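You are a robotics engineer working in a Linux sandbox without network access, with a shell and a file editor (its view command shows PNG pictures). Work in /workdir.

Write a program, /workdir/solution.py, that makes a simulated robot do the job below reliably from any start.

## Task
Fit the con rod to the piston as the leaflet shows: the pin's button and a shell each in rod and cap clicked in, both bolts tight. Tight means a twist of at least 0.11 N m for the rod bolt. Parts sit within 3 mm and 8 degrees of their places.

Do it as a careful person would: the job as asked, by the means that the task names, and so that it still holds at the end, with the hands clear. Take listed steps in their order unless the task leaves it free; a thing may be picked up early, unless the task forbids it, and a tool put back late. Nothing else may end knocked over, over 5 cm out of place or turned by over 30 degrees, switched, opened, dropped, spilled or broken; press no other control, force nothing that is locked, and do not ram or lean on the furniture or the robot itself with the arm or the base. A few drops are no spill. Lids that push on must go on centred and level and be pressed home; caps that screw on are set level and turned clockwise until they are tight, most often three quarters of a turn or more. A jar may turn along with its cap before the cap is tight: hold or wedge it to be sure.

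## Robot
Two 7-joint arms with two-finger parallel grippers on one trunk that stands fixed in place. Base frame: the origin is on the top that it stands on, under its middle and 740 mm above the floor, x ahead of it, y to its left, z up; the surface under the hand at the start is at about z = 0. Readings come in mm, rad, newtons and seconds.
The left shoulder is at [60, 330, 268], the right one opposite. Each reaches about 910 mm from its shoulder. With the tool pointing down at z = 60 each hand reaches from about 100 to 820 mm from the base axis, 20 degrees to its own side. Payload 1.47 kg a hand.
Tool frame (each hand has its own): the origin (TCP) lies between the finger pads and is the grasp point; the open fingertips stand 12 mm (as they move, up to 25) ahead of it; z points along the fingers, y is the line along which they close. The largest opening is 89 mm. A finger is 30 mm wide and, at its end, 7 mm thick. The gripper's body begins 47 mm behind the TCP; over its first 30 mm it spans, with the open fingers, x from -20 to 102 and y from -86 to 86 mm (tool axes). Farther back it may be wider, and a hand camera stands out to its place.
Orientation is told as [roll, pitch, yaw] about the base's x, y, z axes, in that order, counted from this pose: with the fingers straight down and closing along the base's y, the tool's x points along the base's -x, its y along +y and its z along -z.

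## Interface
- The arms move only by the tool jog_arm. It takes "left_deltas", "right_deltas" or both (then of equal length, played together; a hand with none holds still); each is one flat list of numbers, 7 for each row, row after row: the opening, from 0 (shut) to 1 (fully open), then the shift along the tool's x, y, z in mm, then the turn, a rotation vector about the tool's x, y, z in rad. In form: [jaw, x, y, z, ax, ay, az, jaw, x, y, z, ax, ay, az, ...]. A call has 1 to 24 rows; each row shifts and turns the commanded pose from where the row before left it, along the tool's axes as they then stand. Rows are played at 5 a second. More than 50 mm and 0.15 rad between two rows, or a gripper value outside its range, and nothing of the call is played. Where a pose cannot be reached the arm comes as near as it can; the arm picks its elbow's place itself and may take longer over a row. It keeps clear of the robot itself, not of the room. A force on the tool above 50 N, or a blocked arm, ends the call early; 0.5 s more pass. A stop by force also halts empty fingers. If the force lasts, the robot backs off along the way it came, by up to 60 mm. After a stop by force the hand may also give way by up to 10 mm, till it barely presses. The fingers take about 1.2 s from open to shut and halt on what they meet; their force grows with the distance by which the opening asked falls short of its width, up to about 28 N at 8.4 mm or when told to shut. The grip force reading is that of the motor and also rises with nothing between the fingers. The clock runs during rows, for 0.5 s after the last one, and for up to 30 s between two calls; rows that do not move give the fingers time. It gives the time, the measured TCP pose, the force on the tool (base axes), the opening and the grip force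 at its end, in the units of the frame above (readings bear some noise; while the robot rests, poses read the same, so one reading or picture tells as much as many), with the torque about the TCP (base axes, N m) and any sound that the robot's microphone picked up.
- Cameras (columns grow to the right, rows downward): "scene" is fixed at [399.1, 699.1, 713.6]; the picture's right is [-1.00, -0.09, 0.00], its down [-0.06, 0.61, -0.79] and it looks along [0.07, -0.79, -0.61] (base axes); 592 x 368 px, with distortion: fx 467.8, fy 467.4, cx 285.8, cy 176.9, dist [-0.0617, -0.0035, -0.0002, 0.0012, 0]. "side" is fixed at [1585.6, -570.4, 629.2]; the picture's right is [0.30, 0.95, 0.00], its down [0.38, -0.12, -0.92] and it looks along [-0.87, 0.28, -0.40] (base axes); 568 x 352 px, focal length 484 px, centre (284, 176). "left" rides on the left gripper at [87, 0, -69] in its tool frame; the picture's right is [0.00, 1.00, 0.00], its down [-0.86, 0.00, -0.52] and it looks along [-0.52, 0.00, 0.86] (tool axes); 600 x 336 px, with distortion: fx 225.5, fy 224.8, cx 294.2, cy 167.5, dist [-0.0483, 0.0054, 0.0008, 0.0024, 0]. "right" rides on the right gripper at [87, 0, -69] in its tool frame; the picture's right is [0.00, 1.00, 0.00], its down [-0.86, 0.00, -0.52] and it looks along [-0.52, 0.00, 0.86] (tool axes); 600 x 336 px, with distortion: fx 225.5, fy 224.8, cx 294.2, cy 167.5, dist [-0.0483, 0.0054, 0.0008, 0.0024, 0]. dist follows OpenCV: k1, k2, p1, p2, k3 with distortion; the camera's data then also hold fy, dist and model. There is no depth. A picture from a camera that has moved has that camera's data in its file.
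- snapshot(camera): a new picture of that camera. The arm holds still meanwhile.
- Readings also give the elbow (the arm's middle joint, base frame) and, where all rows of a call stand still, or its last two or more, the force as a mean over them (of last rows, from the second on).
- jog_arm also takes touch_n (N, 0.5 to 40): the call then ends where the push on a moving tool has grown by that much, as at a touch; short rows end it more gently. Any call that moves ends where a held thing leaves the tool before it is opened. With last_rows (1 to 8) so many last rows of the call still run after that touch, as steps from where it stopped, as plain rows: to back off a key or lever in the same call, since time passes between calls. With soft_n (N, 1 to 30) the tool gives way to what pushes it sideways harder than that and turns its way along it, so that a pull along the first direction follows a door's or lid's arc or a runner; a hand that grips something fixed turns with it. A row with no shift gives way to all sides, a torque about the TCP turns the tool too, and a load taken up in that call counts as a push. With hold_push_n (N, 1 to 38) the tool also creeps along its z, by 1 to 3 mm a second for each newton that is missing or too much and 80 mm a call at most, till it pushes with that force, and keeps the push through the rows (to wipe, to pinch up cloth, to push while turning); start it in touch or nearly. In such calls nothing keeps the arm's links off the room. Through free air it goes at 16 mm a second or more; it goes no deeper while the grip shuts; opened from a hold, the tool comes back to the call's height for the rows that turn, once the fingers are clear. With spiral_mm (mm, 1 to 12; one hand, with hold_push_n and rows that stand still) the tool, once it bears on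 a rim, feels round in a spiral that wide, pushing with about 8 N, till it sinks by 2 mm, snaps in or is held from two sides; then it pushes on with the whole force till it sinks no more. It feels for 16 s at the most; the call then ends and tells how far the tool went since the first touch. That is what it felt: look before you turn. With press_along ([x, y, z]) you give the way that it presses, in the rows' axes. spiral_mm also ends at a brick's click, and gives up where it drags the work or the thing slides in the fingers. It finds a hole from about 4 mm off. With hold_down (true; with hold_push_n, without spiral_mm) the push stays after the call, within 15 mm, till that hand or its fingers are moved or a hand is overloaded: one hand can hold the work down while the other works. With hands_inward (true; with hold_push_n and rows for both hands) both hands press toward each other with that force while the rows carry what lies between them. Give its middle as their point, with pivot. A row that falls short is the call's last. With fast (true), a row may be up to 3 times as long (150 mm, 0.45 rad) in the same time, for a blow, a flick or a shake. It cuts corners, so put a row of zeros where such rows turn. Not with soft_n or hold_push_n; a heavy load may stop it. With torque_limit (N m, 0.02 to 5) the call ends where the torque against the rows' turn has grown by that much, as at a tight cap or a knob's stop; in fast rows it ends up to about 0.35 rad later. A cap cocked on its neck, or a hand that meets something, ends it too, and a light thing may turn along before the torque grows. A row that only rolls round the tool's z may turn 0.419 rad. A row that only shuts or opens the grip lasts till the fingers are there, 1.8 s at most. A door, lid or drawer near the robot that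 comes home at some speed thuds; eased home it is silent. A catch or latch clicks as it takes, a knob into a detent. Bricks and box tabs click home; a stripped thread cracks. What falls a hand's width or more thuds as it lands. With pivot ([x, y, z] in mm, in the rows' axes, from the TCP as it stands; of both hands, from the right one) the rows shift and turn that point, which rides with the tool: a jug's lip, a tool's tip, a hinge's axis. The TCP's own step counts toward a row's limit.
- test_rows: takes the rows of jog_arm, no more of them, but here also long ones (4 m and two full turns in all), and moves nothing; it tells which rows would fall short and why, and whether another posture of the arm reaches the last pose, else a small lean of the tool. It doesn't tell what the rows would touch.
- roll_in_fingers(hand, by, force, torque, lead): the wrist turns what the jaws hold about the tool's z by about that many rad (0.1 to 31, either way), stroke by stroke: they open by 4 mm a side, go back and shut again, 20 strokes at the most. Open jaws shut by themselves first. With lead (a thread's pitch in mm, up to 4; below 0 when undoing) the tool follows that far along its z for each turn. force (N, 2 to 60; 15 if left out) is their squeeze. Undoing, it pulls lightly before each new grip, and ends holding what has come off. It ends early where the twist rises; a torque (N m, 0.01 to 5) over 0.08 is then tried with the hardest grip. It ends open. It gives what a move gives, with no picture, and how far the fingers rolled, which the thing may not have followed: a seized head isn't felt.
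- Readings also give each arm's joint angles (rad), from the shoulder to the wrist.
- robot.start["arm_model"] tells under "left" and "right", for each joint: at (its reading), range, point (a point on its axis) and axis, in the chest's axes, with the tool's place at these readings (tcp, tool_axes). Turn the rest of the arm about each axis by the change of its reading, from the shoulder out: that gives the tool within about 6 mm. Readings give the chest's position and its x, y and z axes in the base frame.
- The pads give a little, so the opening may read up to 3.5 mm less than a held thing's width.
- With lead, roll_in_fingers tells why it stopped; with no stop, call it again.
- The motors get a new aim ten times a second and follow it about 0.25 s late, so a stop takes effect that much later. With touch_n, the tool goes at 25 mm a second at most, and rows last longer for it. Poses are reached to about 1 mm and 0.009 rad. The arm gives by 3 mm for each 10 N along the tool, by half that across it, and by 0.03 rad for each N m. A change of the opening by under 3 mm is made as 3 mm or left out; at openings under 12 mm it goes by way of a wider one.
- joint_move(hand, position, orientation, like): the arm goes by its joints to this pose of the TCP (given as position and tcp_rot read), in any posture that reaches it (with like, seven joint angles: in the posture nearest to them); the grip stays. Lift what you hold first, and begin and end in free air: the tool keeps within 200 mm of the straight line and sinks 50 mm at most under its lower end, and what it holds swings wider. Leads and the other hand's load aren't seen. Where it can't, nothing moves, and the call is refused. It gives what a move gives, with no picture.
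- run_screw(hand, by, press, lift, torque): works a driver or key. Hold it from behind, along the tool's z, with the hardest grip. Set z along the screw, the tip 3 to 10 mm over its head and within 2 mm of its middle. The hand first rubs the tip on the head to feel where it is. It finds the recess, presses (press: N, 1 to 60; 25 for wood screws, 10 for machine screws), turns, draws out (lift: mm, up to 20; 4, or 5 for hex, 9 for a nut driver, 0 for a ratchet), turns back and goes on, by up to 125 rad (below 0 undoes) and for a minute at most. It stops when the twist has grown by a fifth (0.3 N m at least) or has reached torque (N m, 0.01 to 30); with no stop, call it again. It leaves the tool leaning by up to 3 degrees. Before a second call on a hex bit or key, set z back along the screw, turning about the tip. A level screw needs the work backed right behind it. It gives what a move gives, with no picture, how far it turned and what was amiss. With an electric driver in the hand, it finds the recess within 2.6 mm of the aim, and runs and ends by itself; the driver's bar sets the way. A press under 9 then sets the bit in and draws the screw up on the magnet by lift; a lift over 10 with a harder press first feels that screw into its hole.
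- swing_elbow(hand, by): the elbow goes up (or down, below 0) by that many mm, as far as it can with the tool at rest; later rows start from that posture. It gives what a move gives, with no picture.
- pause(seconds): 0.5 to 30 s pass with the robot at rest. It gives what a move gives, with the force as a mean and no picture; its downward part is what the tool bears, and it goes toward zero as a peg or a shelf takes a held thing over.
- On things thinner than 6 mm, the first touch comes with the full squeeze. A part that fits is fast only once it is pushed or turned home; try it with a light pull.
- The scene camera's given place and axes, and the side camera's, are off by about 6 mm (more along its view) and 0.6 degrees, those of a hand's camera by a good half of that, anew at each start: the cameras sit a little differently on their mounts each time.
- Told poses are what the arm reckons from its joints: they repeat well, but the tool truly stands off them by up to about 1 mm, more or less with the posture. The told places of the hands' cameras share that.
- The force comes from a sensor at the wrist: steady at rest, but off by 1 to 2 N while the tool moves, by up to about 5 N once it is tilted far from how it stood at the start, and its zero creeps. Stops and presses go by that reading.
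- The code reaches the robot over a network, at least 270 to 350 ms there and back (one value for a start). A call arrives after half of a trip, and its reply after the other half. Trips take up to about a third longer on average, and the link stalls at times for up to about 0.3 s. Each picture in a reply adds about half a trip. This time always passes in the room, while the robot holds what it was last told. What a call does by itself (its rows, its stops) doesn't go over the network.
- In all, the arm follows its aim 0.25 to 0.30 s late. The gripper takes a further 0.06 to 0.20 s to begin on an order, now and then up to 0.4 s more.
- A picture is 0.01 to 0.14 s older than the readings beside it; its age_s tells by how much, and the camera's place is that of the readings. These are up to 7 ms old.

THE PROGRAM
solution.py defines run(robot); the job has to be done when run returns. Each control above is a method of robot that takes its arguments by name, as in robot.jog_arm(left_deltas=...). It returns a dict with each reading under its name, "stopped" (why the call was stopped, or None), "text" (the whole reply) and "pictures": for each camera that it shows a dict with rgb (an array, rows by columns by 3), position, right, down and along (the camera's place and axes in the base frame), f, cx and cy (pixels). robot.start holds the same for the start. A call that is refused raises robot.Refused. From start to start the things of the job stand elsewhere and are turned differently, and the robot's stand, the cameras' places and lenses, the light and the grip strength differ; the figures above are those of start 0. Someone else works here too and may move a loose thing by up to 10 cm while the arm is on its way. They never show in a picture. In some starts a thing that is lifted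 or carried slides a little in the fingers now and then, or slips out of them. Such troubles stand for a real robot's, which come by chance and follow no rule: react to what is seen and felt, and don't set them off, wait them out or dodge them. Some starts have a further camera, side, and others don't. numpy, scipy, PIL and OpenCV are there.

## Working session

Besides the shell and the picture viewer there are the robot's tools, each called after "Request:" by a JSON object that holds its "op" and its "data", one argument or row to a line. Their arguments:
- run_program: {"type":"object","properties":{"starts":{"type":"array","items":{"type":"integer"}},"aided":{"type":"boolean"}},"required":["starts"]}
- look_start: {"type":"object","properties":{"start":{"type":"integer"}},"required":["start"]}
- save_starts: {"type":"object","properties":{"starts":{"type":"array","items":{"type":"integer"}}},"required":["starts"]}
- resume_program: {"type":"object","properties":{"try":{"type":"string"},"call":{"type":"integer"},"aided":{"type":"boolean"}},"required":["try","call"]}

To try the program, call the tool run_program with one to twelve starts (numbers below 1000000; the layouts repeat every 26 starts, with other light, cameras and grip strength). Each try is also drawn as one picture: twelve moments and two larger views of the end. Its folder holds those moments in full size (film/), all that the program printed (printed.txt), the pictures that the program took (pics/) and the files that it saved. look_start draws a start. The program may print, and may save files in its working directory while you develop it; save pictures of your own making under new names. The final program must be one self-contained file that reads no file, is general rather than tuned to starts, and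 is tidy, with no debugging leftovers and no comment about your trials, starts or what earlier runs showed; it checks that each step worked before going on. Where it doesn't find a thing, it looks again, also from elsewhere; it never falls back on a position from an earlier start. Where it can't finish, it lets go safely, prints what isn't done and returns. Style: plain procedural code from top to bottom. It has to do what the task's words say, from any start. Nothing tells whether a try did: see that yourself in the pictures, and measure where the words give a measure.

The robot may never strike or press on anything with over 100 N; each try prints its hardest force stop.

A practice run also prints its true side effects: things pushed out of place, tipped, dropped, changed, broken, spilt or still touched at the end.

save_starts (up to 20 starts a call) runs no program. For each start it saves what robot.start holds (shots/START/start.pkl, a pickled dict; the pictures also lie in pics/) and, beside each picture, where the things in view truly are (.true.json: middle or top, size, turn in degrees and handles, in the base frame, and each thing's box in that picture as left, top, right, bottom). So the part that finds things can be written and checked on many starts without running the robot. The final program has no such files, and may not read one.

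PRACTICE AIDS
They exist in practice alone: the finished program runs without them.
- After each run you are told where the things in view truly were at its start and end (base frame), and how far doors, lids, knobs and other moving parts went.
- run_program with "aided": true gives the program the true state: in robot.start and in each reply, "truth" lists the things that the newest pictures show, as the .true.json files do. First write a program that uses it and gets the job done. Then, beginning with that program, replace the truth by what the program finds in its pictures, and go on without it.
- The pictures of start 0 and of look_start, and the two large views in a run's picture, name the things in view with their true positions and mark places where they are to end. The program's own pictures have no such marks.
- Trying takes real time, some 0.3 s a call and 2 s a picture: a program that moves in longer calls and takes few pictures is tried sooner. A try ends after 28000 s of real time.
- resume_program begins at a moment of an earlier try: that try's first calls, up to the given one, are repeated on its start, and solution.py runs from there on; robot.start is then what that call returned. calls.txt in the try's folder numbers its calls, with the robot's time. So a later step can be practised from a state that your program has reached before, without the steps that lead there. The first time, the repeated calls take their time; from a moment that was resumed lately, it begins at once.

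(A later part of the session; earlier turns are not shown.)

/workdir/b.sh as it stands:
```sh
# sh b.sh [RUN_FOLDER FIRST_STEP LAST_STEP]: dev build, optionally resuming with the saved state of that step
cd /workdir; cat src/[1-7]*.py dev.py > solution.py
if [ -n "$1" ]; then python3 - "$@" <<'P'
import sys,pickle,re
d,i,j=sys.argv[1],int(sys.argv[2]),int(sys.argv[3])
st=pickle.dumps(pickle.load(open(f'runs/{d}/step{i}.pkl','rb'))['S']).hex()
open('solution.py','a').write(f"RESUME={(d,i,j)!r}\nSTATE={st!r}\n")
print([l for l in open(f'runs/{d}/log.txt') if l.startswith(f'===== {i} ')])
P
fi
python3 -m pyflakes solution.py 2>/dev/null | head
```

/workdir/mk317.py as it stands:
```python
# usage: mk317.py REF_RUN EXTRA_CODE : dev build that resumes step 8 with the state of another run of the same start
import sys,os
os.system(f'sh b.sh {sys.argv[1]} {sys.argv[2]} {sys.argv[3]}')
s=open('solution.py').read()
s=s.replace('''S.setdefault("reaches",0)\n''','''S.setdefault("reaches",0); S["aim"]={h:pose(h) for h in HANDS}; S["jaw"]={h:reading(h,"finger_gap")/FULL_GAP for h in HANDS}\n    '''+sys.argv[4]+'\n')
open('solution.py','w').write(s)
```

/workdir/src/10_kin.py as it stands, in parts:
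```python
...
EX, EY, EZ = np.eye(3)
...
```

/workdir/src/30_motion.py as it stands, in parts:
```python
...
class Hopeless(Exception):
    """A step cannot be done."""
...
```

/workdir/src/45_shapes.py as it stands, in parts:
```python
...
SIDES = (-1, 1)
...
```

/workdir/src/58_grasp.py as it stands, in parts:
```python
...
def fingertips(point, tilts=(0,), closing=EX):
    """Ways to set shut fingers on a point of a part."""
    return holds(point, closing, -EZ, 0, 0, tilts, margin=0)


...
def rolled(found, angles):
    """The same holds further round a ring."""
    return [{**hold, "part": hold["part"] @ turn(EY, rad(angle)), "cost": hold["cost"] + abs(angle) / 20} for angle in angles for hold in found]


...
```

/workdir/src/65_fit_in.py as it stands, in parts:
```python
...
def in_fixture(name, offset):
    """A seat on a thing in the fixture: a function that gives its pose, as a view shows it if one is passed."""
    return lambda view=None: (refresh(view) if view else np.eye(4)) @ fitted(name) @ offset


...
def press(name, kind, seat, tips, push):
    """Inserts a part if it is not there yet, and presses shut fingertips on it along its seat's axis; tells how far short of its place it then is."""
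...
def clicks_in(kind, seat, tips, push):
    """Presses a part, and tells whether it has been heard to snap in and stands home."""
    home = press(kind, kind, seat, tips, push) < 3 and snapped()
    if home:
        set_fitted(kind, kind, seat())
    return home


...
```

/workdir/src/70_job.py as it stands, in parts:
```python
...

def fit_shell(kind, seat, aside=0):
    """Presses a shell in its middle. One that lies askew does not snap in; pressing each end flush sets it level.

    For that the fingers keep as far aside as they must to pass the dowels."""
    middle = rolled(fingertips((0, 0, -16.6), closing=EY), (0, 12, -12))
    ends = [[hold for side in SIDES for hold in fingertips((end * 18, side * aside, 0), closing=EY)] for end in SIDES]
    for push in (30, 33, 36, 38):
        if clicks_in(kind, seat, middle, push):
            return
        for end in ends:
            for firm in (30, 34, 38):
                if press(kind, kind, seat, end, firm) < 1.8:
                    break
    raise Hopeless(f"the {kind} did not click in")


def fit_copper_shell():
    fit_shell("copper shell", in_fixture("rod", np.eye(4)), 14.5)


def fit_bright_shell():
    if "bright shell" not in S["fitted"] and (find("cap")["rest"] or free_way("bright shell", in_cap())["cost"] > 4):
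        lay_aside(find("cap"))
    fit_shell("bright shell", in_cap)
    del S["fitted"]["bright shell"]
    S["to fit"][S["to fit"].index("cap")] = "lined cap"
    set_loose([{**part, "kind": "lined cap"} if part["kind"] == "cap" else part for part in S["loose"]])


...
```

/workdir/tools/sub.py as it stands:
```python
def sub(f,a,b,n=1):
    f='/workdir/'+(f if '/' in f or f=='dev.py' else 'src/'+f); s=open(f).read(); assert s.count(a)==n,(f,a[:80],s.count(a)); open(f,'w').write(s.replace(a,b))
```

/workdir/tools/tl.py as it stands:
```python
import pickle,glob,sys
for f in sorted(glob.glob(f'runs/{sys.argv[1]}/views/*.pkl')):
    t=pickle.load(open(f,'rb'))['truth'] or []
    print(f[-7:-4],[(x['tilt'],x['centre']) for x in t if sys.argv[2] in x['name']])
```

```bash
cd /workdir && sed -n 18,140p runs/069_start317/log.txt | cut -c1-190 | grep -v "joint r\|joint l"; python3 tools/tl.py 069_start317 copper | cut -c1-100 | head -20
```

```text
  # fetch right 0.3 [ 0. 0. -1.] 9s
21 jog_a r r: 5 touc: 12 [376.9 -178.6 233.9] f [0.6 0.2 -0.3] g 22.0  
22 snapshot right
  # examine copper shell [-0.  0. -0.  0.1 -0. -0.2] TRUE [ 0.6 0.4 -0.4] tilt 10/10 [0.71] 
  # refresh [-0.04 -0.02 0.18] pis: [0.0 0.1 0.0 0.0 0.0 -0.2] rod: [-0.2 0.4 193.8 -0.2 -0.0 0.0] [135.0 45.0] [0.74 0.74] 
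23 jog_a r r: 1 [376.8 -178.8 233.5] f [0.7 0.2 -0.3] g 22.0  
24 jog_a r r: 1 [377.2 -179.7 233.7] f [0.8 0.0 -0.3] g 22.0  
25 jog_a r r: 1 [375.9 -178.9 233.5] f [0.9 0.1 -0.3] g 22.0  
26 jog_a r r: 13 touc: 4 [380.9 -182.9 198.6] f [0.8 0.0 0.3] g 22.0 stopped in row 13 right hand: touch 
27 jog_a r r: 2 [379.9 -183.3 198.5] f [0.8 0.0 -0.1] g 37.4  
28 jog_a r r: 5 [373.3 -176.3 253.5] f [0.9 -0.1 -0.1] g 37.4  
  # insert copper shell [0. 0. 2.8] 25s
29 jog_a r r: 2 [373.4 -176.5 253.2] f [0.9 -0.2 -0.3] g 0.0  
34 snapshot right
  # refresh [-0.2  0.28 -0.22] pis: [0.0 0.1 0.0 0.0 0.0 -0.6] rod: [0.3 0.4 193.6 -0.3 -0.0 0.3] [135.0 45.0] [0.72 0.72] 
35 jog_a r r: 5 touc: 12 [381.4 -183.5 213.0] f [0.8 0.0 -0.1] g 0.0  
36 jog_a r r: 3 touc: 30 [381.7 -183.7 206.8] f [0.6 0.4 0.0] g 0.0  
37 jog_a r r: 23 touc: 30 [382.7 -182.7 202.2] f [1.1 -1.1 2.4] g 0.0 stopped in row 13 right hand: touch 
38 jog_a r r: 8 [380.3 -185.0 267.1] f [0.5 -0.4 0.0] g 0.0  
39 jog_a r r: 1 [382.1 -183.6 268.1] f [0.5 -0.3 -0.2] g 0.0  
  # press copper shell 1.1 34s
40 jog_a r r: 2 [382.0 -183.9 268.0] f [0.8 -0.4 -0.3] g 0.0  
42 snapshot right
  # refresh [ 0.08 -0.81 0.07] pis: [0.1 0.2 0.0 0.0 0.0 -1.0] rod: [0.2 0.2 193.4 -0.1 -0.1 -0.1] [135.0 45.0] [0.73 0.73] 
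43 jog_a r r: 5 touc: 12 [404.6 -186.9 228.1] f [0.7 -0.1 0.1] g 0.0  
44 jog_a r r: 2 touc: 30 [404.6 -186.9 223.8] f [0.5 0.1 0.0] g 0.0  
45 jog_a r r: 23 touc: 30 [407.1 -183.0 205.0] f [-0.1 0.3 1.5] g 0.0 stopped in row 22 right hand: touch 
46 jog_a r r: 9 [404.1 -186.5 282.0] f [0.5 -0.2 -0.3] g 0.0  
!!! the shell in the rod: the copper shell is not in its seat; trying again
51 jog_a r r: 2 [311.7 -357.4 266.9] f [0.6 -0.2 0.2] g 88.9  
52 snapshot right
  # review [cap0 35 bol0 25 bol0 25] 
54 snapshot right
  # review [cap0 35 bol0 35 bol0 25 bri0 12] 
57 snapshot right
  # review [cap0 37 bol0 39 bol0 25 bri0 12] 
62 snapshot right
  # review [cap0 33 bol0 25 bol0 25 bri0 12] 
65 snapshot right
  # review [cap0 35 bol0 28 bol0 25 bri0 13] 
71 snapshot right
  # review [cap0 38 bol0 40 bri0 31 bol0 25] 
77 snapshot right
  # review [bri0 46 bol0 36 bol0 32 cap0 25] 
82 snapshot right
  # review [bri0 52 cap0 30 bol0 25 bol0 25] 
85 snapshot right
  # review [cap0 37 bol0 25 bri0 25 bol0 23] 
88 snapshot right
  # review [cap0 37 bol0 37 bol0 25 bri0 25] 
93 snapshot left
  # review [bol0 56 bol0 55 cap0 25 bri0 25] 
98 snapshot right
  # review [cap0 33 bol0 25 bol0 25 bri0 25] 
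103 snapshot left
  # review [bol0 66 bol0 44 cap0 25 bri0 25] 
108 snapshot right
  # review [cap0 25 bol0 25 bol0 25 bri0 25] 
004 [(0, [391.0, -408.0, 13.0])]
006 [(0, [391.0, -408.0, 13.0])]
011 [(0, [391.0, -408.0, 81.0])]
022 [(10, [379.0, -181.0, 220.0])]
034 [(9, [382.0, -186.0, 182.0])]
042 [(8, [383.0, -185.0, 182.0])]
052 [(17, [378.0, -185.0, 184.0])]
054 [(17, [378.0, -185.0, 184.0])]
057 [(17, [378.0, -185.0, 184.0])]
062 [(17, [378.0, -185.0, 184.0])]
065 [(17, [378.0, -185.0, 184.0])]
071 [(17, [378.0, -185.0, 184.0])]
077 [(17, [378.0, -185.0, 184.0])]
082 [(17, [378.0, -185.0, 184.0])]
085 [(17, [378.0, -185.0, 184.0])]
088 [(17, [378.0, -185.0, 184.0])]
093 [(17, [378.0, -185.0, 184.0])]
098 [(17, [378.0, -185.0, 184.0])]
103 [(17, [378.0, -185.0, 184.0])]
108 [(17, [378.0, -185.0, 184.0])]
```

```bash
cd /workdir && grep -n "def gripper_prisms" -B12 -A32 src/*.py | cut -d- -f3- | cut -c1-170; grep -n "def fingertips" -A14 src/*.py | cut -c1-190; grep -n "shell\|BOLT_SPAN\|dowel" src/45_shapes.py src/20_world.py | cut -c1-200
```

```text
# ----------------------------------------------------------------------------------------------
# Taking pictures and finding the fixture
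# ----------------------------------------------------------------------------------------------
BENCH_LOW, BENCH_HIGH = np.array([-660.0, -248.0]), np.array([600.0, 500.0])  # in the fixture's frame


def told_camera(picture):
    return frame(picture["position"], axes(picture["along"], picture["down"]))


src/55_look.py:13:def gripper_prisms(hand):
    gap = reading(hand, "finger_gap")
    return placed(pose(hand), finger_prisms(gap) + knuckle_prisms(gap))


def hand_view(hand, picture):
    view = read_picture(picture, pose(hand) @ S["mount"][hand])
    gap = reading(hand, "finger_gap")
    gripper = gripper_prisms(hand) + (gripper_prisms(OTHER[hand]) if gap_between(*map(pose, HANDS))[0] < 200 else [])
    view.update(hand=hand, tool=pose(hand), gap=gap, gripper=gripper, arms=np.concatenate([whole_arm(OTHER[hand]), whole_arm(hand)[np.flatnonzero(LINK < 5)]]))
    return view


def look(hand):
    return hand_view(hand, S["robot"].snapshot(camera=hand)["pictures"][hand])


def mount_ways(view, shifts, turns):
    return freedoms(view["camera"][:3, 3], view["tool"][:3, :3], (shifts,) * 3, (turns,) * 3)


def finger_sight(view, ways):
    return view, shape(finger_prisms(view["gap"]), 0.8), view["tool"], ways, placed(view["tool"], knuckle_prisms(view["gap"]))


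def correct_mount(views, move):
    """Corrects a hand's camera by the move that its first view took for the things that it shows."""
    view = views[0]
    S["mount"][view["hand"]] = mount = inv(displaced(view["tool"], move)) @ view["camera"]
    for view in views:
        view["camera"] = view["tool"] @ mount


src/58_grasp.py:26:def fingertips(point, tilts=(0,), closing=EX):
src/58_grasp.py-27-    """Ways to set shut fingers on a point of a part."""
src/58_grasp.py-28-    return holds(point, closing, -EZ, 0, 0, tilts, margin=0)
src/58_grasp.py-29-
src/58_grasp.py-30-
src/58_grasp.py-31-def spins(count):
src/58_grasp.py-32-    return [turn(EZ, a) for a in np.arange(count) * 2 * np.pi / count]
src/58_grasp.py-33-
src/58_grasp.py-34-
src/58_grasp.py-35-def rolled(found, angles):
src/58_grasp.py-36-    """The same holds further round a ring."""
src/58_grasp.py-37-    return [{**hold, "part": hold["part"] @ turn(EY, rad(angle)), "cost": hold["cost"] + abs(angle) / 20} for angle in angles for hold in found]
src/58_grasp.py-38-
src/58_grasp.py-39-
src/58_grasp.py-40-SHELL_HOLDS = (rolled(holds((0, 0, -25.1), EY, -EZ, -2.5, 22, (0,)), (0, 18, -18))
src/45_shapes.py:4:# The things of the job. Rod, cap and shells have their origin in the middle of the big end, with
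src/45_shapes.py:8:BORE_HEIGHT, SPLIT_HEIGHT, BOLT_SPAN, CAP_HEIGHT = 54.0, 194.0, 34.0, 34.0
src/45_shapes.py:51:        found += [tube(-22, -6, 8.3, 4, (s * BOLT_SPAN, 0)), tube(-6, 0, 8.3, 6.6, (s * BOLT_SPAN, 0)),
src/45_shapes.py:57:    return [half_ring(32.5, 25.4, 12, 1)] + [tube(low, high, 8.3, bore, (s * BOLT_SPAN, 0))
src/45_shapes.py:68:          "lined cap": cap_prisms() + placed(UPSIDE_DOWN, SHELL), "copper shell": SHELL, "bright shell": SHELL,
src/45_shapes.py:69:          "pin": [tube(-31.3, 31.3, 11.9, 6.3)], "button": [tube(0, 12, 5.5), tube(12, 20, 11.9)], "dowel": [tube(-8, 8, 6, 4)],
src/45_shapes.py:82:         "dowel": [(shift(z=8), 0, 0), (shift(z=6) @ ON_SIDE, 180, 1)],
src/45_shapes.py:83:         "copper shell": SHELL_RESTS, "bright shell": SHELL_RESTS, "cap": CAP_RESTS, "lined cap": CAP_RESTS,
src/45_shapes.py:87:TINTS = {"rod": (0, -0.3), "cap": (0, -0.4), "lined cap": (0, -0.25), "pin": (0, 0.15), "button": (0, 0.4), "dowel": (-0.12, -0.45),
src/45_shapes.py:88:         "copper shell": (0.38, -0.3), "bright shell": (0, 0.05), "bolt": (-0.1, -0.8)}
```

```bash
cd /workdir && sed -n 40,80p src/45_shapes.py | cut -c1-200; grep -n "def finger_prisms" -A22 src/*.py | cut -d- -f3- | cut -c1-170; sed -n 1,26p src/58_grasp.py | cut -c1-180; grep -n "^SHELL\|SHELL =" src/*.py | cut -c1-200
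```

```text
def piston_prisms():
    bosses = [prism(ALONG_Y, s * 13, s * 33.3, circle(18, (0, BORE_HEIGHT)), circle(12.6, (0, BORE_HEIGHT))) for s in SIDES]
    skirts = [prism(np.eye(4), 34, 78, np.r_[arc(42, a - 50, a + 50, step=10), arc(38, a + 50, a - 50, step=10)]) for a in (0, 180)]
    return [tube(12, 34, 42), *bosses, *skirts, prism(ALONG_Y, -41, -33.3, circle(12, (0, BORE_HEIGHT)))]


def rod_prisms():
    found = [half_ring(32.5, 25.4, 12, -1), prism(ALONG_Y, -11, 11, circle(17.5, (0, -140)), circle(12.6, (0, -140))),
             prism(ALONG_Y, -3, 3, [(-11.2, -30), (11.2, -30), (6.1, -125), (-6.1, -125)])]
    for s in SIDES:
        found += [tube(-22, -6, 8.3, 4, (s * BOLT_SPAN, 0)), tube(-6, 0, 8.3, 6.6, (s * BOLT_SPAN, 0)),
                  prism(ALONG_Y, -7, 7, [(s * 15.5, -28), (s * 11.2, -28), (s * 6.1, -128), (s * 10.4, -128)])]
    return found


def cap_prisms():
    return [half_ring(32.5, 25.4, 12, 1)] + [tube(low, high, 8.3, bore, (s * BOLT_SPAN, 0))
                                             for s in SIDES for low, high, bore in ((0, 10, 6.7), (10, CAP_HEIGHT, 4.3))]


def leaflet_prisms():
    board = prism(ALONG_X, -210, 210, [(-96, 0), (-94, 0), (58, 264), (56, 265)])
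    return [board, cuboid((-210, 210), (-96, 96), (0, 2)), prism(ALONG_X, -110, 110, [(-94, 0), (96, 0), (58, 264)])]


SHELL = [half_ring(25.1, 22.5, 11, -1)]
PRISMS = {"fixture": fixture_prisms(), "piston": piston_prisms(), "rod": rod_prisms(), "cap": cap_prisms(),
          "lined cap": cap_prisms() + placed(UPSIDE_DOWN, SHELL), "copper shell": SHELL, "bright shell": SHELL,
          "pin": [tube(-31.3, 31.3, 11.9, 6.3)], "button": [tube(0, 12, 5.5), tube(12, 20, 11.9)], "dowel": [tube(-8, 8, 6, 4)],
          "bolt": [tube(-47.7, 0, 3.8), tube(0, 2, 8.2), tube(2, 13.8, 7.6)], "leaflet": leaflet_prisms()}
SHAPES = {kind: shape(prisms, {"fixture": 2.0, "leaflet": 6.0}.get(kind, 0.8)) for kind, prisms in PRISMS.items()}

# How each part can lie on the bench: its pose, the turn about the vertical after which it looks the same (0 if round),
# and how much less likely that is than the way it is laid out; above 1, it leans on something.
SHELL_RESTS = [(shift(z=25.1), 180, 0), (shift(z=11) @ ON_SIDE, 360, 1), (UPSIDE_DOWN, 180, 1)]
CAP_RESTS = [(shift(z=CAP_HEIGHT) @ UPSIDE_DOWN, 180, 0), (shift(z=12) @ ON_SIDE, 360, 1), (np.eye(4), 180, 1)]
RESTS = {"rod": [(shift(z=12) @ ON_SIDE @ shift(z=79), 360, 0)],
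         "pin": [(shift(z=26) @ ON_SIDE, 180, 0), (shift(z=12) @ ON_SIDE, 180, 0), (shift(z=31.5), 0, 1),
                 *[(shift(z=31.3 * np.cos(tilt) + 11.9 * np.sin(tilt)) @ turn(EX, tilt), 360, 1.2) for tilt in rad([80, 70, 55])]],
         "button": [(np.eye(4), 0, 0), (shift(z=20) @ UPSIDE_DOWN, 0, 0.3), (shift(z=9.5) @ turn(EX, rad(57)) @ shift(z=-10), 360, 0.3),
src/45_shapes.py:18:def finger_prisms(gap):
    y, z = gap / 2, tip(gap)
    return [part for s in SIDES for part in (cuboid((-14.6, 14.6), (s * y, s * (y + 2)), (z - 38.1, z - 0.8)),
                                             cuboid((-16.1, 16.1), (s * (y + 2), s * (y + 6.9)), (z - 38.3, z)),
                                             cuboid((-7.9, 7.9), (s * (y + 6.9), s * (y + 14)), (z - 58, z - 11.2)))]


def knuckle_prisms(gap):
    y, z = gap / 2 + 11, tip(gap) - 48
    return [prism(ALONG_X, -16, 16, [(s * (y - 12), z + 4), (s * (y - 5), z + 10), (s * (y + 7), z + 10), (s * (y + 50), z - 25),
                                     (s * 50, -75), (0, -75), (0, -45)]) for s in SIDES]


def fixture_prisms():
    found = [cuboid((-95.2, 95.2), (-56.3, 56.3), (0, 9.7)), tube(9.7, 21.6, 50, 42.5)]
    for s in SIDES:
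        found += [tube(9.7, 11.8, 7.9, 0, (s * 82, t * 43)) for t in SIDES]
        found += [cuboid((s * 56.8, s * 70.7), (-15.8, 15.8), (9.7, 170.6)), cuboid((s * 29.6, s * 56.8), (-15.8, 15.8), (163.1, 170.6)),
                  cuboid((s * 46.9, s * 72), (-16, 16), (170.6, 184.6))]
        found += [cuboid((s * 34, s * 42.8), (t * 12.6, t * 16), (170.6, 184.6)) for t in SIDES]
    return found




# ----------------------------------------------------------------------------------------------
# Choosing a hand and a hold
# ----------------------------------------------------------------------------------------------
def holds(point, closing, lead, depth, width, tilts, fits=True, cost=0.0, margin=8.0):
    """Ways to hold a part: dicts with its pose in the tool frame, and whether it can be fitted from there.

    The fingers close along `closing` on `width`, and come at `point` along `lead`, tilted about the closing
    axis. Their foremost edge or corner ends `depth` beyond that point. All this is in the part's frame.
    The tilts come in the order of preference."""
    found = []
    for rank, tilt in enumerate(tilts):
        for side in SIDES:
            R = axes(rot(closing * rad(tilt)) @ lead, side * closing)
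            way = lead @ R
            share = np.clip(way[0] / 0.35, -1, 1)
            corner = np.array([13 * share, 0, tip(width) - 2])
            ahead = 2 + 13 * abs(way[0]) * (1 - abs(share))
            tool = frame(np.asarray(point) + lead * (depth - ahead) - R @ corner, R)
            found.append({"part": inv(tool), "pad": corner - 5 * EZ, "width": width, "open": min(width + 2 * margin, FULL_GAP),
                          "fits": fits, "cost": cost + 0.25 * rank})
    return found


def fingertips(point, tilts=(0,), closing=EX):
src/45_shapes.py:66:SHELL = [half_ring(25.1, 22.5, 11, -1)]
src/45_shapes.py:75:SHELL_RESTS = [(shift(z=25.1), 180, 0), (shift(z=11) @ ON_SIDE, 360, 1), (UPSIDE_DOWN, 180, 1)]
src/58_grasp.py:40:SHELL_HOLDS = (rolled(holds((0, 0, -25.1), EY, -EZ, -2.5, 22, (0,)), (0, 18, -18))
src/58_grasp.py:62:SHELL_WAY = [shift(z=38), shift(z=2.7)]
```

```bash
cd /workdir && grep -h "# press .* shell" runs/0[3-6]*/log.txt | awk '{print $3}' | sort | uniq -c; for f in runs/0[3-6]*/log.txt; do c=$(grep -c "# press copper" $f); b=$(grep -c "# press bright" $f); if [ $c -gt 1 ] || [ $b -gt 1 ]; then echo $f $c $b; fi; done
python3 - <<'P'
exec(open('tools/sub.py').read())
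s=open('src/70_job.py').read()
a=s.index('def fit_shell'); b=s.index('def fit_copper_shell')
s=s[:a]+'''def fit_shell(kind, seat, off_middle):
    """Presses a shell in its middle. One that lies askew does not snap in; pressing each end flush sets it level."""
    middle = rolled(fingertips((0, 0, -16.6), closing=EY), (0, 12, -12))
    for push in (30, 33, 36, 38):
        if clicks_in(kind, seat, middle, push):
            return
        for end in SIDES:
            for firm in (30, 34, 38):
                if press(kind, kind, seat, fingertips((end * off_middle, 0, 0), closing=EY), firm) < 1.8:
                    break
    raise Hopeless(f"the {kind} did not click in")


'''+s[b:]
s=s.replace('''in_fixture("rod", np.eye(4)), 14.5)''','''in_fixture("rod", np.eye(4)), 11)''').replace('fit_shell("bright shell", in_cap)','fit_shell("bright shell", in_cap, 18)')
open('src/70_job.py','w').write(s)
P
python3 mk317.py 060_start317 7 8 '_li=lead_in; globals()["lead_in"]=lambda h,k,s,spin:_li(h,k,s,spin@turn(EY,rad(10))); globals()["missing"]=lambda n:Hopeless("missing")'
```

```text
    128 bright
     93 copper
runs/040_start0/log.txt 3 0
runs/041_start3/log.txt 1 3
runs/051_start275/log.txt 1 3
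runs/052_start275/log.txt 0 5
runs/053_start275/log.txt 0 5
runs/054_start275/log.txt 0 4
runs/063_start317/log.txt 0 2
runs/065_start317/log.txt 0 7
runs/066_start317/log.txt 0 7
runs/067_start317/log.txt 0 5
['===== 7 the shell in the rod call 254 308s\n']
```

Request:
{"op": "resume_program", "data": {
  "try": "060_start317",
  "call": 254,
  "aided": true
}}

```text
start 317: the program ran to its end; ended at 646 s after 79 calls; force stops 0; side effects: none; picture: runs/070_start317/film.png
truly, at the start (base frame, mm): con rod middle [642.0, -225.0, 12.0], turned 45.0 degrees; gudgeon pin middle [312.0, 0.0, 26.0], turned 135.0 degrees; rod cap middle [345.0, -321.0, 17.0], turned 172.0 degrees; ring dowel middle [370.0, -31.0, 8.0], turned 153.0 degrees; ring dowel middle [203.0, 47.0, 8.0], turned 76.0 degrees; pin button middle [272.0, -98.0, 10.0], turned 55.0 degrees; copper bearing shell middle [391.0, -408.0, 13.0], turned 142.0 degrees; bright bearing shell middle [514.0, -89.0, 13.0], turned 100.0 degrees; rod bolt middle [205.0, 130.0, 6.0], turned 89.0 degrees; rod bolt middle [201.0, -157.0, 6.0], turned -97.0 degrees; leaflet middle [398.0, -631.0, 133.0], turned 129.0 degrees; slipper piston middle [382.0, -184.0, 45.0], turned 135.0 degrees
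truly, at the end (base frame, mm): con rod middle [382.0, -184.0, 115.0], turned -45.0 degrees; rod cap middle [345.0, -321.0, 17.0], turned 172.0 degrees; ring dowel middle [358.0, -160.0, 196.0], turned 109.0 degrees; ring dowel middle [406.0, -208.0, 196.0], turned 34.0 degrees; pin button middle [404.0, -161.0, 54.0], turned 135.0 degrees; copper bearing shell middle [382.0, -184.0, 181.0], turned 134.0 degrees; bright bearing shell middle [514.0, -89.0, 13.0], turned 100.0 degrees; rod bolt middle [205.0, 130.0, 6.0], turned 89.0 degrees; rod bolt middle [201.0, -157.0, 6.0], turned -97.0 degrees; slipper piston middle [381.0, -184.0, 45.0], turned 135.0 degrees
```

```bash
cd /workdir && grep -E "# press|r: 23|!!!" runs/070_start317/log.txt | cut -c1-170; python3 tools/tl.py 070_start317 copper | cut -c1-100 | head -20; grep -E "# press .* shell" runs/040_start0/log.txt runs/041_start3/log.txt runs/051_start275/log.txt | cut -c1-100
```

```text
39 jog_a r r: 23 touc: 30 [382.4 -183.5 202.1] f [0.0 -0.4 2.2] g 0.0 stopped in row 13 right hand: touch 
  # press copper shell 0.7 34s
49 jog_a r r: 23 touc: 30 [389.9 -191.5 221.7] f [-0.6 -0.9 2.3] g 0.0 stopped in row 11 right hand: touch 
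  # press copper shell 3.9 7s
58 jog_a r r: 23 touc: 34 [391.4 -191.3 218.9] f [0.0 -0.2 4.0] g 0.0 stopped in row 14 right hand: touch 
  # press copper shell 1.2 7s
67 jog_a r r: 23 touc: 30 [375.3 -174.9 219.2] f [0.4 -0.2 2.6] g 0.0 stopped in row 14 right hand: touch 
  # press copper shell 1.3 7s
77 jog_a r r: 23 touc: 33 [383.4 -183.1 201.6] f [-0.4 -0.6 2.8] g 0.0 stopped in row 14 right hand: touch [heard: snap] 
  # press copper shell 0.2 7s
004 [(0, [391.0, -408.0, 13.0])]
006 [(0, [391.0, -408.0, 13.0])]
011 [(0, [391.0, -408.0, 81.0])]
022 [(10, [378.0, -182.0, 219.0])]
034 [(9, [384.0, -186.0, 182.0])]
044 [(9, [383.0, -186.0, 182.0])]
053 [(8, [384.0, -185.0, 182.0])]
062 [(0, [382.0, -184.0, 182.0])]
072 [(0, [382.0, -184.0, 182.0])]
runs/040_start0/log.txt:  # press copper shell -0.2 44s
runs/040_start0/log.txt:  # press copper shell 0.1 10s
runs/040_start0/log.txt:  # press copper shell -0.0 10s
runs/041_start3/log.txt:  # press copper shell 0.3 34s
runs/041_start3/log.txt:  # press bright shell -0.6 35s
runs/041_start3/log.txt:  # press bright shell -0.8 6s
runs/041_start3/log.txt:  # press bright shell -0.6 7s
runs/051_start275/log.txt:  # press copper shell 0.5 32s
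runs/051_start275/log.txt:  # press bright shell 0.8 38s
runs/051_start275/log.txt:  # press bright shell 0.7 8s
runs/051_start275/log.txt:  # press bright shell 1.1 5s
```

```bash
cd /workdir && cp -r src src_bak_070 && sh b.sh && tail -3 solution.py | cut -c1-100
```

```text
def resume(robot):
    d,i,j=RESUME; S.update(pickle.loads(bytes.fromhex(STATE))); S.update(robot=robot,reply=robot.sta
    for step in STEPS[i:j]: do_step(*step)
```

Request:
{"op": "run_program", "data": {
  "starts": [324,325,326,327,328,329,330,331,332,333,334,335],
  "aided": true
}}

```text
start 324: the program ran to its end; ended at 1313 s after 540 calls; force stops 0; side effects: none; picture: runs/071_start324/film.png
truly, at the start (base frame, mm): con rod middle [673.0, -265.0, 12.0], turned 42.0 degrees; gudgeon pin middle [382.0, -71.0, 26.0], turned 135.0 degrees; rod cap middle [738.0, -453.0, 17.0], turned 67.0 degrees; ring dowel middle [428.0, -115.0, 8.0], turned 132.0 degrees; ring dowel middle [374.0, 39.0, 8.0], turned -174.0 degrees; pin button middle [167.0, 45.0, 10.0], turned 126.0 degrees; copper bearing shell middle [565.0, -618.0, 13.0], turned 154.0 degrees; bright bearing shell middle [469.0, -442.0, 13.0], turned -161.0 degrees; rod bolt middle [274.0, -243.0, 6.0], turned 140.0 degrees; rod bolt middle [558.0, -72.0, 6.0], turned 64.0 degrees; leaflet middle [333.0, -659.0, 133.0], turned 142.0 degrees; slipper piston middle [453.0, -255.0, 45.0], turned 135.0 degrees
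truly, at the end (base frame, mm): con rod middle [452.0, -254.0, 115.0], turned 134.0 degrees; gudgeon pin middle [453.0, -254.0, 53.0], turned 135.0 degrees; rod cap middle [452.0, -254.0, 211.0], turned 134.0 degrees; ring dowel middle [476.0, -279.0, 196.0], turned 57.0 degrees; ring dowel middle [428.0, -230.0, 196.0], turned 137.0 degrees; pin button middle [476.0, -232.0, 54.0], turned -45.0 degrees; copper bearing shell middle [452.0, -254.0, 181.0], turned 135.0 degrees; bright bearing shell middle [452.0, -254.0, 207.0], turned -45.0 degrees; rod bolt middle [428.0, -230.0, 211.0], turned 104.0 degrees; rod bolt middle [476.0, -279.0, 211.0], turned 126.0 degrees; leaflet middle [333.0, -659.0, 133.0], turned 142.0 degrees
The rod is fitted to the piston.

start 325: the program ran to its end; ended at 1454 s after 700 calls; force stops 0; side effects: none; picture: runs/071_start325/film.png
truly, at the start (base frame, mm): con rod middle [666.0, -241.0, 12.0], turned 31.0 degrees; gudgeon pin middle [312.0, 0.0, 26.0], turned 135.0 degrees; rod cap middle [377.0, -348.0, 17.0], turned -173.0 degrees; ring dowel middle [234.0, -258.0, 8.0], turned 28.0 degrees; pin button middle [312.0, -99.0, 9.0], turned -96.0 degrees; copper bearing shell middle [784.0, -334.0, 13.0], turned -167.0 degrees; bright bearing shell middle [452.0, -84.0, 13.0], turned -42.0 degrees; rod bolt middle [157.0, -139.0, 6.0], turned 91.0 degrees; rod bolt middle [279.0, 174.0, 6.0], turned 159.0 degrees; leaflet middle [323.0, -609.0, 133.0], turned 114.0 degrees; slipper piston middle [382.0, -184.0, 45.0], turned 135.0 degrees
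truly, at the end (base frame, mm): con rod middle [382.0, -183.0, 115.0], turned -45.0 degrees; gudgeon pin middle [382.0, -184.0, 53.0], turned 135.0 degrees; rod cap middle [382.0, -184.0, 211.0], turned -45.0 degrees; pin button middle [404.0, -161.0, 54.0], turned 135.0 degrees; copper bearing shell middle [382.0, -183.0, 181.0], turned -45.0 degrees; bright bearing shell middle [382.0, -184.0, 207.0], turned 135.0 degrees; rod bolt middle [406.0, -208.0, 211.0], turned 104.0 degrees; rod bolt middle [358.0, -159.0, 211.0], turned 44.0 degrees; leaflet middle [323.0, -609.0, 133.0], turned 114.0 degrees
the pin's button: the button lies otherwise than it seemed; trying again
the shell in the cap: the bright shell is not where it was; trying again
the shell in the cap: the bright shell lies otherwise than it seemed; trying again
the cap on the rod: the lined cap has left the fingers; trying again
The rod is fitted to the piston.

start 326: the program ran to its end; ended at 1297 s after 554 calls; force stops 1, the hardest at 50 N; side effects: none; picture: runs/071_start326/film.png
truly, at the start (base frame, mm): con rod middle [645.0, -352.0, 12.0], turned 54.0 degrees; gudgeon pin middle [382.0, -71.0, 26.0], turned 135.0 degrees; rod cap middle [752.0, -419.0, 17.0], turned -147.0 degrees; ring dowel middle [519.0, -47.0, 8.0], turned 47.0 degrees; ring dowel middle [141.0, -181.0, 8.0], turned -85.0 degrees; pin button middle [284.0, 8.0, 10.0], turned 40.0 degrees; copper bearing shell middle [676.0, -623.0, 13.0], turned 91.0 degrees; bright bearing shell middle [626.0, -190.0, 13.0], turned -17.0 degrees; rod bolt middle [331.0, 59.0, 6.0], turned 83.0 degrees; rod bolt middle [291.0, -329.0, 6.0], turned 159.0 degrees; leaflet middle [344.0, -608.0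, 133.0], turned 140.0 degrees; slipper piston middle [453.0, -255.0, 45.0], turned 135.0 degrees
truly, at the end (base frame, mm): con rod middle [452.0, -254.0, 115.0], turned 135.0 degrees; gudgeon pin middle [453.0, -254.0, 53.0], turned 135.0 degrees; rod cap middle [452.0, -254.0, 211.0], turned -46.0 degrees; ring dowel middle [429.0, -230.0, 196.0], turned 65.0 degrees; ring dowel middle [476.0, -279.0, 196.0], turned -40.0 degrees; pin button middle [476.0, -232.0, 54.0], turned 135.0 degrees; copper bearing shell middle [452.0, -254.0, 181.0], turned 135.0 degrees; bright bearing shell middle [452.0, -254.0, 207.0], turned -46.0 degrees; rod bolt middle [476.0, -279.0, 211.0], turned 124.0 degrees; rod bolt middle [429.0, -230.0, 211.0], turned 102.0 degrees; leaflet middle [344.0, -608.0, 133.0], turned 140.0 degrees
The rod is fitted to the piston.

start 327: the program ran to its end; ended at 1448 s after 605 calls; force stops 0; side effects: none; picture: runs/071_start327/film.png
truly, at the start (base frame, mm): con rod middle [70.0, 151.0, 12.0], turned 151.0 degrees; gudgeon pin middle [80.0, -179.0, 26.0], turned -90.0 degrees; rod cap middle [265.0, -110.0, 17.0], turned 63.0 degrees; ring dowel middle [115.0, -128.0, 8.0], turned -86.0 degrees; ring dowel middle [160.0, -161.0, 8.0], turned 74.0 degrees; pin button middle [153.0, -272.0, 10.0], turned -86.0 degrees; copper bearing shell middle [274.0, 68.0, 13.0], turned -160.0 degrees; bright bearing shell middle [285.0, 372.0, 13.0], turned 178.0 degrees; rod bolt middle [304.0, -24.0, 6.0], turned 95.0 degrees; rod bolt middle [42.0, -113.0, 6.0], turned 147.0 degrees; leaflet middle [456.0, 341.0, 133.0], turned -85.0 degrees; parts carton middle [580.0, -440.0, 35.0], turned -93.0 degrees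; slipper piston middle [160.0, 0.0, 45.0], turned -90.0 degrees
truly, at the end (base frame, mm): con rod middle [160.0, 0.0, 115.0], turned -90.0 degrees; gudgeon pin middle [160.0, 0.0, 53.0], turned 90.0 degrees; rod cap middle [160.0, 1.0, 211.0], turned -90.0 degrees; pin button middle [128.0, 0.0, 54.0], turned -90.0 degrees; copper bearing shell middle [160.0, 0.0, 181.0], turned -90.0 degrees; bright bearing shell middle [160.0, 1.0, 207.0], turned -91.0 degrees; rod bolt middle [160.0, 34.0, 211.0], turned -34.0 degrees; rod bolt middle [160.0, -34.0, 211.0], turned -60.0 degrees
The rod is fitted to the piston.

start 328: the program ran to its end; ended at 1456 s after 615 calls; force stops 0; side effects: none; picture: runs/071_start328/film.png
truly, at the start (base frame, mm): con rod middle [650.0, -245.0, 12.0], turned 11.0 degrees; gudgeon pin middle [312.0, 0.0, 26.0], turned 135.0 degrees; rod cap middle [462.0, -333.0, 17.0], turned -38.0 degrees; ring dowel middle [514.0, -21.0, 8.0], turned 128.0 degrees; ring dowel middle [375.0, 72.0, 8.0], turned 172.0 degrees; pin button middle [340.0, -53.0, 10.0], turned -163.0 degrees; copper bearing shell middle [678.0, -428.0, 13.0], turned -19.0 degrees; bright bearing shell middle [506.0, -196.0, 13.0], turned 37.0 degrees; rod bolt middle [124.0, -233.0, 7.0], turned 18.0 degrees; rod bolt middle [300.0, -268.0, 6.0], turned -153.0 degrees; leaflet middle [288.0, -600.0, 133.0], turned 151.0 degrees; slipper piston middle [382.0, -184.0, 45.0], turned 135.0 degrees
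truly, at the end (base frame, mm): con rod middle [382.0, -184.0, 115.0], turned -46.0 degrees; gudgeon pin middle [381.0, -184.0, 53.0], turned 135.0 degrees; rod cap middle [382.0, -184.0, 211.0], turned 133.0 degrees; ring dowel middle [406.0, -208.0, 196.0], turned 172.0 degrees; pin button middle [404.0, -161.0, 54.0], turned -45.0 degrees; copper bearing shell middle [382.0, -184.0, 181.0], turned -45.0 degrees; bright bearing shell middle [382.0, -184.0, 207.0], turned 133.0 degrees; rod bolt middle [358.0, -160.0, 211.0], turned 88.0 degrees; rod bolt middle [406.0, -208.0, 211.0], turned -139.0 degrees; leaflet middle [288.0, -600.0, 133.0], turned 151.0 degrees
the second bolt: the bolt lay where no hand could take it; trying again
The rod is fitted to the piston.

start 329: the program ran to its end; ended at 1431 s after 609 calls; force stops 0; side effects: none; picture: runs/071_start329/film.png
truly, at the start (base frame, mm): con rod middle [694.0, -422.0, 12.0], turned 48.0 degrees; gudgeon pin middle [382.0, -71.0, 26.0], turned 135.0 degrees; rod cap middle [540.0, -387.0, 17.0], turned -170.0 degrees; ring dowel middle [202.0, -180.0, 8.0], turned 149.0 degrees; ring dowel middle [210.0, 110.0, 8.0], turned 34.0 degrees; pin button middle [285.0, 93.0, 10.0], turned -36.0 degrees; copper bearing shell middle [660.0, -578.0, 13.0], turned -56.0 degrees; bright bearing shell middle [487.0, -496.0, 13.0], turned -131.0 degrees; rod bolt middle [483.0, -86.0, 6.0], turned 139.0 degrees; rod bolt middle [128.0, -61.0, 6.0], turned -111.0 degrees; leaflet middle [392.0, -663.0, 133.0], turned 133.0 degrees; slipper piston middle [453.0, -255.0, 45.0], turned 135.0 degrees
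truly, at the end (base frame, mm): con rod middle [452.0, -255.0, 115.0], turned 134.0 degrees; gudgeon pin middle [453.0, -254.0, 53.0], turned 135.0 degrees; rod cap middle [452.0, -254.0, 211.0], turned 134.0 degrees; ring dowel middle [428.0, -230.0, 196.0], turned 168.0 degrees; ring dowel middle [476.0, -279.0, 196.0], turned -44.0 degrees; pin button middle [475.0, -231.0, 54.0], turned 135.0 degrees; copper bearing shell middle [452.0, -255.0, 181.0], turned -46.0 degrees; bright bearing shell middle [452.0, -254.0, 207.0], turned 134.0 degrees; rod bolt middle [476.0, -279.0, 211.0], turned 40.0 degrees; rod bolt middle [429.0, -230.0, 211.0], turned 102.0 degrees; leaflet middle [392.0, -663.0, 133.0], turned 133.0 degrees
The rod is fitted to the piston.

start 330: the program ran to its end; ended at 1752 s after 767 calls; force stops 0; side effects: none; picture: runs/071_start330/film.png
truly, at the start (base frame, mm): con rod middle [689.0, -272.0, 12.0], turned 56.0 degrees; gudgeon pin middle [382.0, -71.0, 26.0], turned 135.0 degrees; rod cap middle [647.0, -442.0, 17.0], turned 152.0 degrees; ring dowel middle [331.0, -338.0, 8.0], turned 112.0 degrees; ring dowel middle [331.0, -131.0, 8.0], turned -166.0 degrees; pin button middle [555.0, -332.0, 10.0], turned -107.0 degrees; copper bearing shell middle [674.0, -540.0, 17.0], turned 55.0 degrees; bright bearing shell middle [706.0, -599.0, 12.0], turned -174.0 degrees; rod bolt middle [360.0, -196.0, 6.0], turned 172.0 degrees; rod bolt middle [243.0, 30.0, 6.0], turned 49.0 degrees; leaflet middle [439.0, -657.0, 133.0], turned 139.0 degrees; slipper piston middle [453.0, -255.0, 45.0], turned 135.0 degrees
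truly, at the end (base frame, mm): con rod middle [452.0, -255.0, 115.0], turned 134.0 degrees; gudgeon pin middle [452.0, -255.0, 53.0], turned 135.0 degrees; rod cap middle [452.0, -255.0, 211.0], turned -46.0 degrees; ring dowel middle [476.0, -279.0, 196.0], turned 136.0 degrees; ring dowel middle [429.0, -230.0, 196.0], turned -160.0 degrees; pin button middle [476.0, -232.0, 54.0], turned 135.0 degrees; copper bearing shell middle [452.0, -255.0, 181.0], turned 135.0 degrees; bright bearing shell middle [452.0, -255.0, 207.0], turned -46.0 degrees; rod bolt middle [429.0, -230.0, 211.0], turned -160.0 degrees; rod bolt middle [476.0, -279.0, 211.0], turned -5.0 degrees; leaflet middle [439.0, -657.0, 133.0], turned 139.0 degrees
the first bolt: the bolt has left the fingers; trying again
the first bolt: the bolt lay where no hand could take it; trying again
the first bolt: the bolt lay where no hand could take it; trying again
the first bolt: the bolt lay where no hand could take it; trying again
the second bolt: the bolt lay where no hand could take it; trying again
the second bolt: the bolt lay where no hand could take it; trying again
The rod is fitted to the piston.

start 331: the program ran to its end; ended at 1499 s after 668 calls; force stops 0; side effects: none; picture: runs/071_start331/film.png
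truly, at the start (base frame, mm): con rod middle [186.0, 184.0, 12.0], turned -159.0 degrees; gudgeon pin middle [130.0, -229.0, 26.0], turned -90.0 degrees; rod cap middle [352.0, -3.0, 17.0], turned -11.0 degrees; ring dowel middle [150.0, -401.0, 8.0], turned -124.0 degrees; ring dowel middle [296.0, -218.0, 8.0], turned -23.0 degrees; pin button middle [380.0, 67.0, 10.0], turned -57.0 degrees; copper bearing shell middle [102.0, 10.0, 13.0], turned -160.0 degrees; bright bearing shell middle [303.0, 127.0, 13.0], turned -102.0 degrees; rod bolt middle [427.0, -175.0, 6.0], turned -18.0 degrees; rod bolt middle [332.0, -289.0, 6.0], turned 89.0 degrees; leaflet middle [531.0, 212.0, 133.0], turned -85.0 degrees; slipper piston middle [210.0, -50.0, 45.0], turned -90.0 degrees; parts carton middle [620.0, -710.0, 35.0], turned -85.0 degrees; parts carton middle [630.0, -490.0, 35.0], turned -93.0 degrees
truly, at the end (base frame, mm): con rod middle [210.0, -50.0, 115.0], turned -91.0 degrees; rod cap middle [210.0, -50.0, 211.0], turned -91.0 degrees; copper bearing shell middle [210.0, -50.0, 181.0], turned -91.0 degrees; bright bearing shell middle [210.0, -50.0, 207.0], turned -92.0 degrees; rod bolt middle [210.0, -84.0, 211.0], turned -170.0 degrees; rod bolt middle [210.0, -16.0, 211.0], turned -92.0 degrees
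the second dowel: the fingers did not get hold of the dowel; trying again
the second bolt: the bolt has left the fingers; trying again
The rod is fitted to the piston.

start 332: the program ran to its end; ended at 1369 s after 573 calls; force stops 0; side effects: none; picture: runs/071_start332/film.png
truly, at the start (base frame, mm): con rod middle [712.0, -301.0, 12.0], turned 75.0 degrees; gudgeon pin middle [382.0, -71.0, 26.0], turned 135.0 degrees; rod cap middle [608.0, -207.0, 17.0], turned -170.0 degrees; ring dowel middle [463.0, -120.0, 8.0], turned -96.0 degrees; ring dowel middle [546.0, -135.0, 8.0], turned -47.0 degrees; pin button middle [539.0, -384.0, 10.0], turned -171.0 degrees; copper bearing shell middle [758.0, -501.0, 13.0], turned 174.0 degrees; bright bearing shell middle [524.0, -499.0, 13.0], turned -27.0 degrees; rod bolt middle [162.0, 39.0, 6.0], turned 123.0 degrees; rod bolt middle [308.0, -282.0, 6.0], turned 150.0 degrees; leaflet middle [457.0, -681.0, 133.0], turned 124.0 degrees; slipper piston middle [453.0, -255.0, 45.0], turned 135.0 degrees
truly, at the end (base frame, mm): con rod middle [452.0, -254.0, 115.0], turned 135.0 degrees; gudgeon pin middle [453.0, -254.0, 53.0], turned 136.0 degrees; rod cap middle [452.0, -255.0, 211.0], turned -45.0 degrees; ring dowel middle [476.0, -278.0, 196.0], turned -83.0 degrees; ring dowel middle [428.0, -230.0, 196.0], turned -38.0 degrees; pin button middle [475.0, -231.0, 54.0], turned 136.0 degrees; copper bearing shell middle [452.0, -254.0, 181.0], turned 135.0 degrees; bright bearing shell middle [452.0, -255.0, 207.0], turned 134.0 degrees; rod bolt middle [428.0, -230.0, 211.0], turned 68.0 degrees; rod bolt middle [476.0, -279.0, 211.0], turned -146.0 degrees
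The rod is fitted to the piston.

start 333: the program ran to its end; ended at 1607 s after 879 calls; force stops 0; side effects: none; picture: runs/071_start333/film.png
truly, at the start (base frame, mm): con rod middle [40.0, 494.0, 12.0], turned -157.0 degrees; rod cap middle [324.0, 370.0, 17.0], turned 56.0 degrees; ring dowel middle [75.0, -47.0, 8.0], turned -147.0 degrees; ring dowel middle [342.0, 216.0, 8.0], turned 91.0 degrees; pin button middle [468.0, 114.0, 10.0], turned 16.0 degrees; copper bearing shell middle [242.0, 458.0, 13.0], turned 12.0 degrees; bright bearing shell middle [115.0, 764.0, 13.0], turned -116.0 degrees; rod bolt middle [16.0, 234.0, 6.0], turned -160.0 degrees; rod bolt middle [267.0, 122.0, 6.0], turned 131.0 degrees; slipper piston middle [210.0, 250.0, 45.0], turned -90.0 degrees
truly, at the end (base frame, mm): con rod middle [210.0, 249.0, 115.0], turned -90.0 degrees; rod cap middle [210.0, 249.0, 211.0], turned -90.0 degrees; ring dowel middle [210.0, 215.0, 196.0], turned -173.0 degrees; ring dowel middle [210.0, 283.0, 196.0], turned 123.0 degrees; pin button middle [178.0, 250.0, 54.0], turned 91.0 degrees; copper bearing shell middle [210.0, 249.0, 181.0], turned -89.0 degrees; bright bearing shell middle [210.0, 249.0, 207.0], turned -89.0 degrees; rod bolt middle [502.0, 364.0, 10.0], turned -155.0 degrees; rod bolt middle [209.0, 283.0, 218.0], turned -78.0 degrees
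the pin: the pin has left the fingers; trying again
the second bolt: the bolt has left the fingers; trying again
Stopped: the bolt is nowhere to be seen. Not done: the second bolt, tightening the first bolt, tightening the second bolt

start 334: the program ran to its end; ended at 1966 s after 897 calls; force stops 0; side effects: none; picture: runs/071_start334/film.png
truly, at the start (base frame, mm): con rod middle [569.0, -136.0, 12.0], turned 52.0 degrees; gudgeon pin middle [241.0, 70.0, 26.0], turned 135.0 degrees; rod cap middle [461.0, -277.0, 17.0], turned 2.0 degrees; ring dowel middle [281.0, 56.0, 8.0], turned 54.0 degrees; ring dowel middle [320.0, 165.0, 8.0], turned 159.0 degrees; copper bearing shell middle [704.0, -242.0, 13.0], turned 67.0 degrees; bright bearing shell middle [431.0, -186.0, 13.0], turned 34.0 degrees; rod bolt middle [442.0, 72.0, 6.0], turned 71.0 degrees; rod bolt middle [102.0, 120.0, 6.0], turned 133.0 degrees; leaflet middle [349.0, -561.0, 133.0], turned 129.0 degrees; slipper piston middle [311.0, -113.0, 45.0], turned 135.0 degrees
truly, at the end (base frame, mm): con rod middle [311.0, -113.0, 115.0], turned -45.0 degrees; gudgeon pin middle [311.0, -113.0, 53.0], turned 135.0 degrees; rod cap middle [311.0, -113.0, 211.0], turned -45.0 degrees; ring dowel middle [335.0, -137.0, 196.0], turned 137.0 degrees; pin button middle [334.0, -91.0, 54.0], turned 135.0 degrees; copper bearing shell middle [311.0, -113.0, 181.0], turned 133.0 degrees; bright bearing shell middle [311.0, -113.0, 207.0], turned -46.0 degrees; rod bolt middle [287.0, -89.0, 211.0], turned -17.0 degrees; rod bolt middle [335.0, -137.0, 211.0], turned 101.0 degrees; leaflet middle [349.0, -561.0, 133.0], turned 129.0 degrees
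the pin's button: the button lay where no hand could take it; trying again
the pin's button: the button lay where no hand could take it; trying again
the pin's button: the button lay where no hand could take it; trying again
the pin's button: the button lay where no hand could take it; trying again
the pin's button: the button lay where no hand could take it; trying again
the pin's button: the button lies otherwise than it seemed; trying again
The rod is fitted to the piston.

start 335: the program ran to its end; ended at 1757 s after 815 calls; force stops 0; side effects: none; picture: runs/071_start335/film.png
truly, at the start (base frame, mm): con rod middle [230.0, 545.0, 12.0], turned -178.0 degrees; gudgeon pin middle [130.0, 171.0, 26.0], turned -90.0 degrees; rod cap middle [106.0, 686.0, 17.0], turned -172.0 degrees; ring dowel middle [76.0, 95.0, 8.0], turned -113.0 degrees; ring dowel middle [124.0, 252.0, 8.0], turned -114.0 degrees; pin button middle [91.0, 458.0, 10.0], turned 49.0 degrees; copper bearing shell middle [318.0, 634.0, 13.0], turned 171.0 degrees; bright bearing shell middle [316.0, 222.0, 13.0], turned 23.0 degrees; rod bolt middle [235.0, 49.0, 8.0], turned 130.0 degrees; rod bolt middle [169.0, 214.0, 6.0], turned 127.0 degrees; parts carton middle [630.0, -90.0, 35.0], turned -93.0 degrees
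truly, at the end (base frame, mm): con rod middle [210.0, 350.0, 115.0], turned -91.0 degrees; gudgeon pin middle [210.0, 350.0, 53.0], turned -90.0 degrees; rod cap middle [210.0, 350.0, 211.0], turned -91.0 degrees; ring dowel middle [210.0, 316.0, 196.0], turned 51.0 degrees; ring dowel middle [210.0, 384.0, 196.0], turned 157.0 degrees; pin button middle [178.0, 350.0, 54.0], turned -90.0 degrees; copper bearing shell middle [210.0, 350.0, 181.0], turned -91.0 degrees; bright bearing shell middle [210.0, 350.0, 207.0], turned -90.0 degrees; rod bolt middle [210.0, 384.0, 211.0], turned -48.0 degrees; rod bolt middle [209.0, 316.0, 211.0], turned -100.0 degrees
the second dowel: the fingers did not get hold of the dowel; trying again
The rod is fitted to the piston.
```

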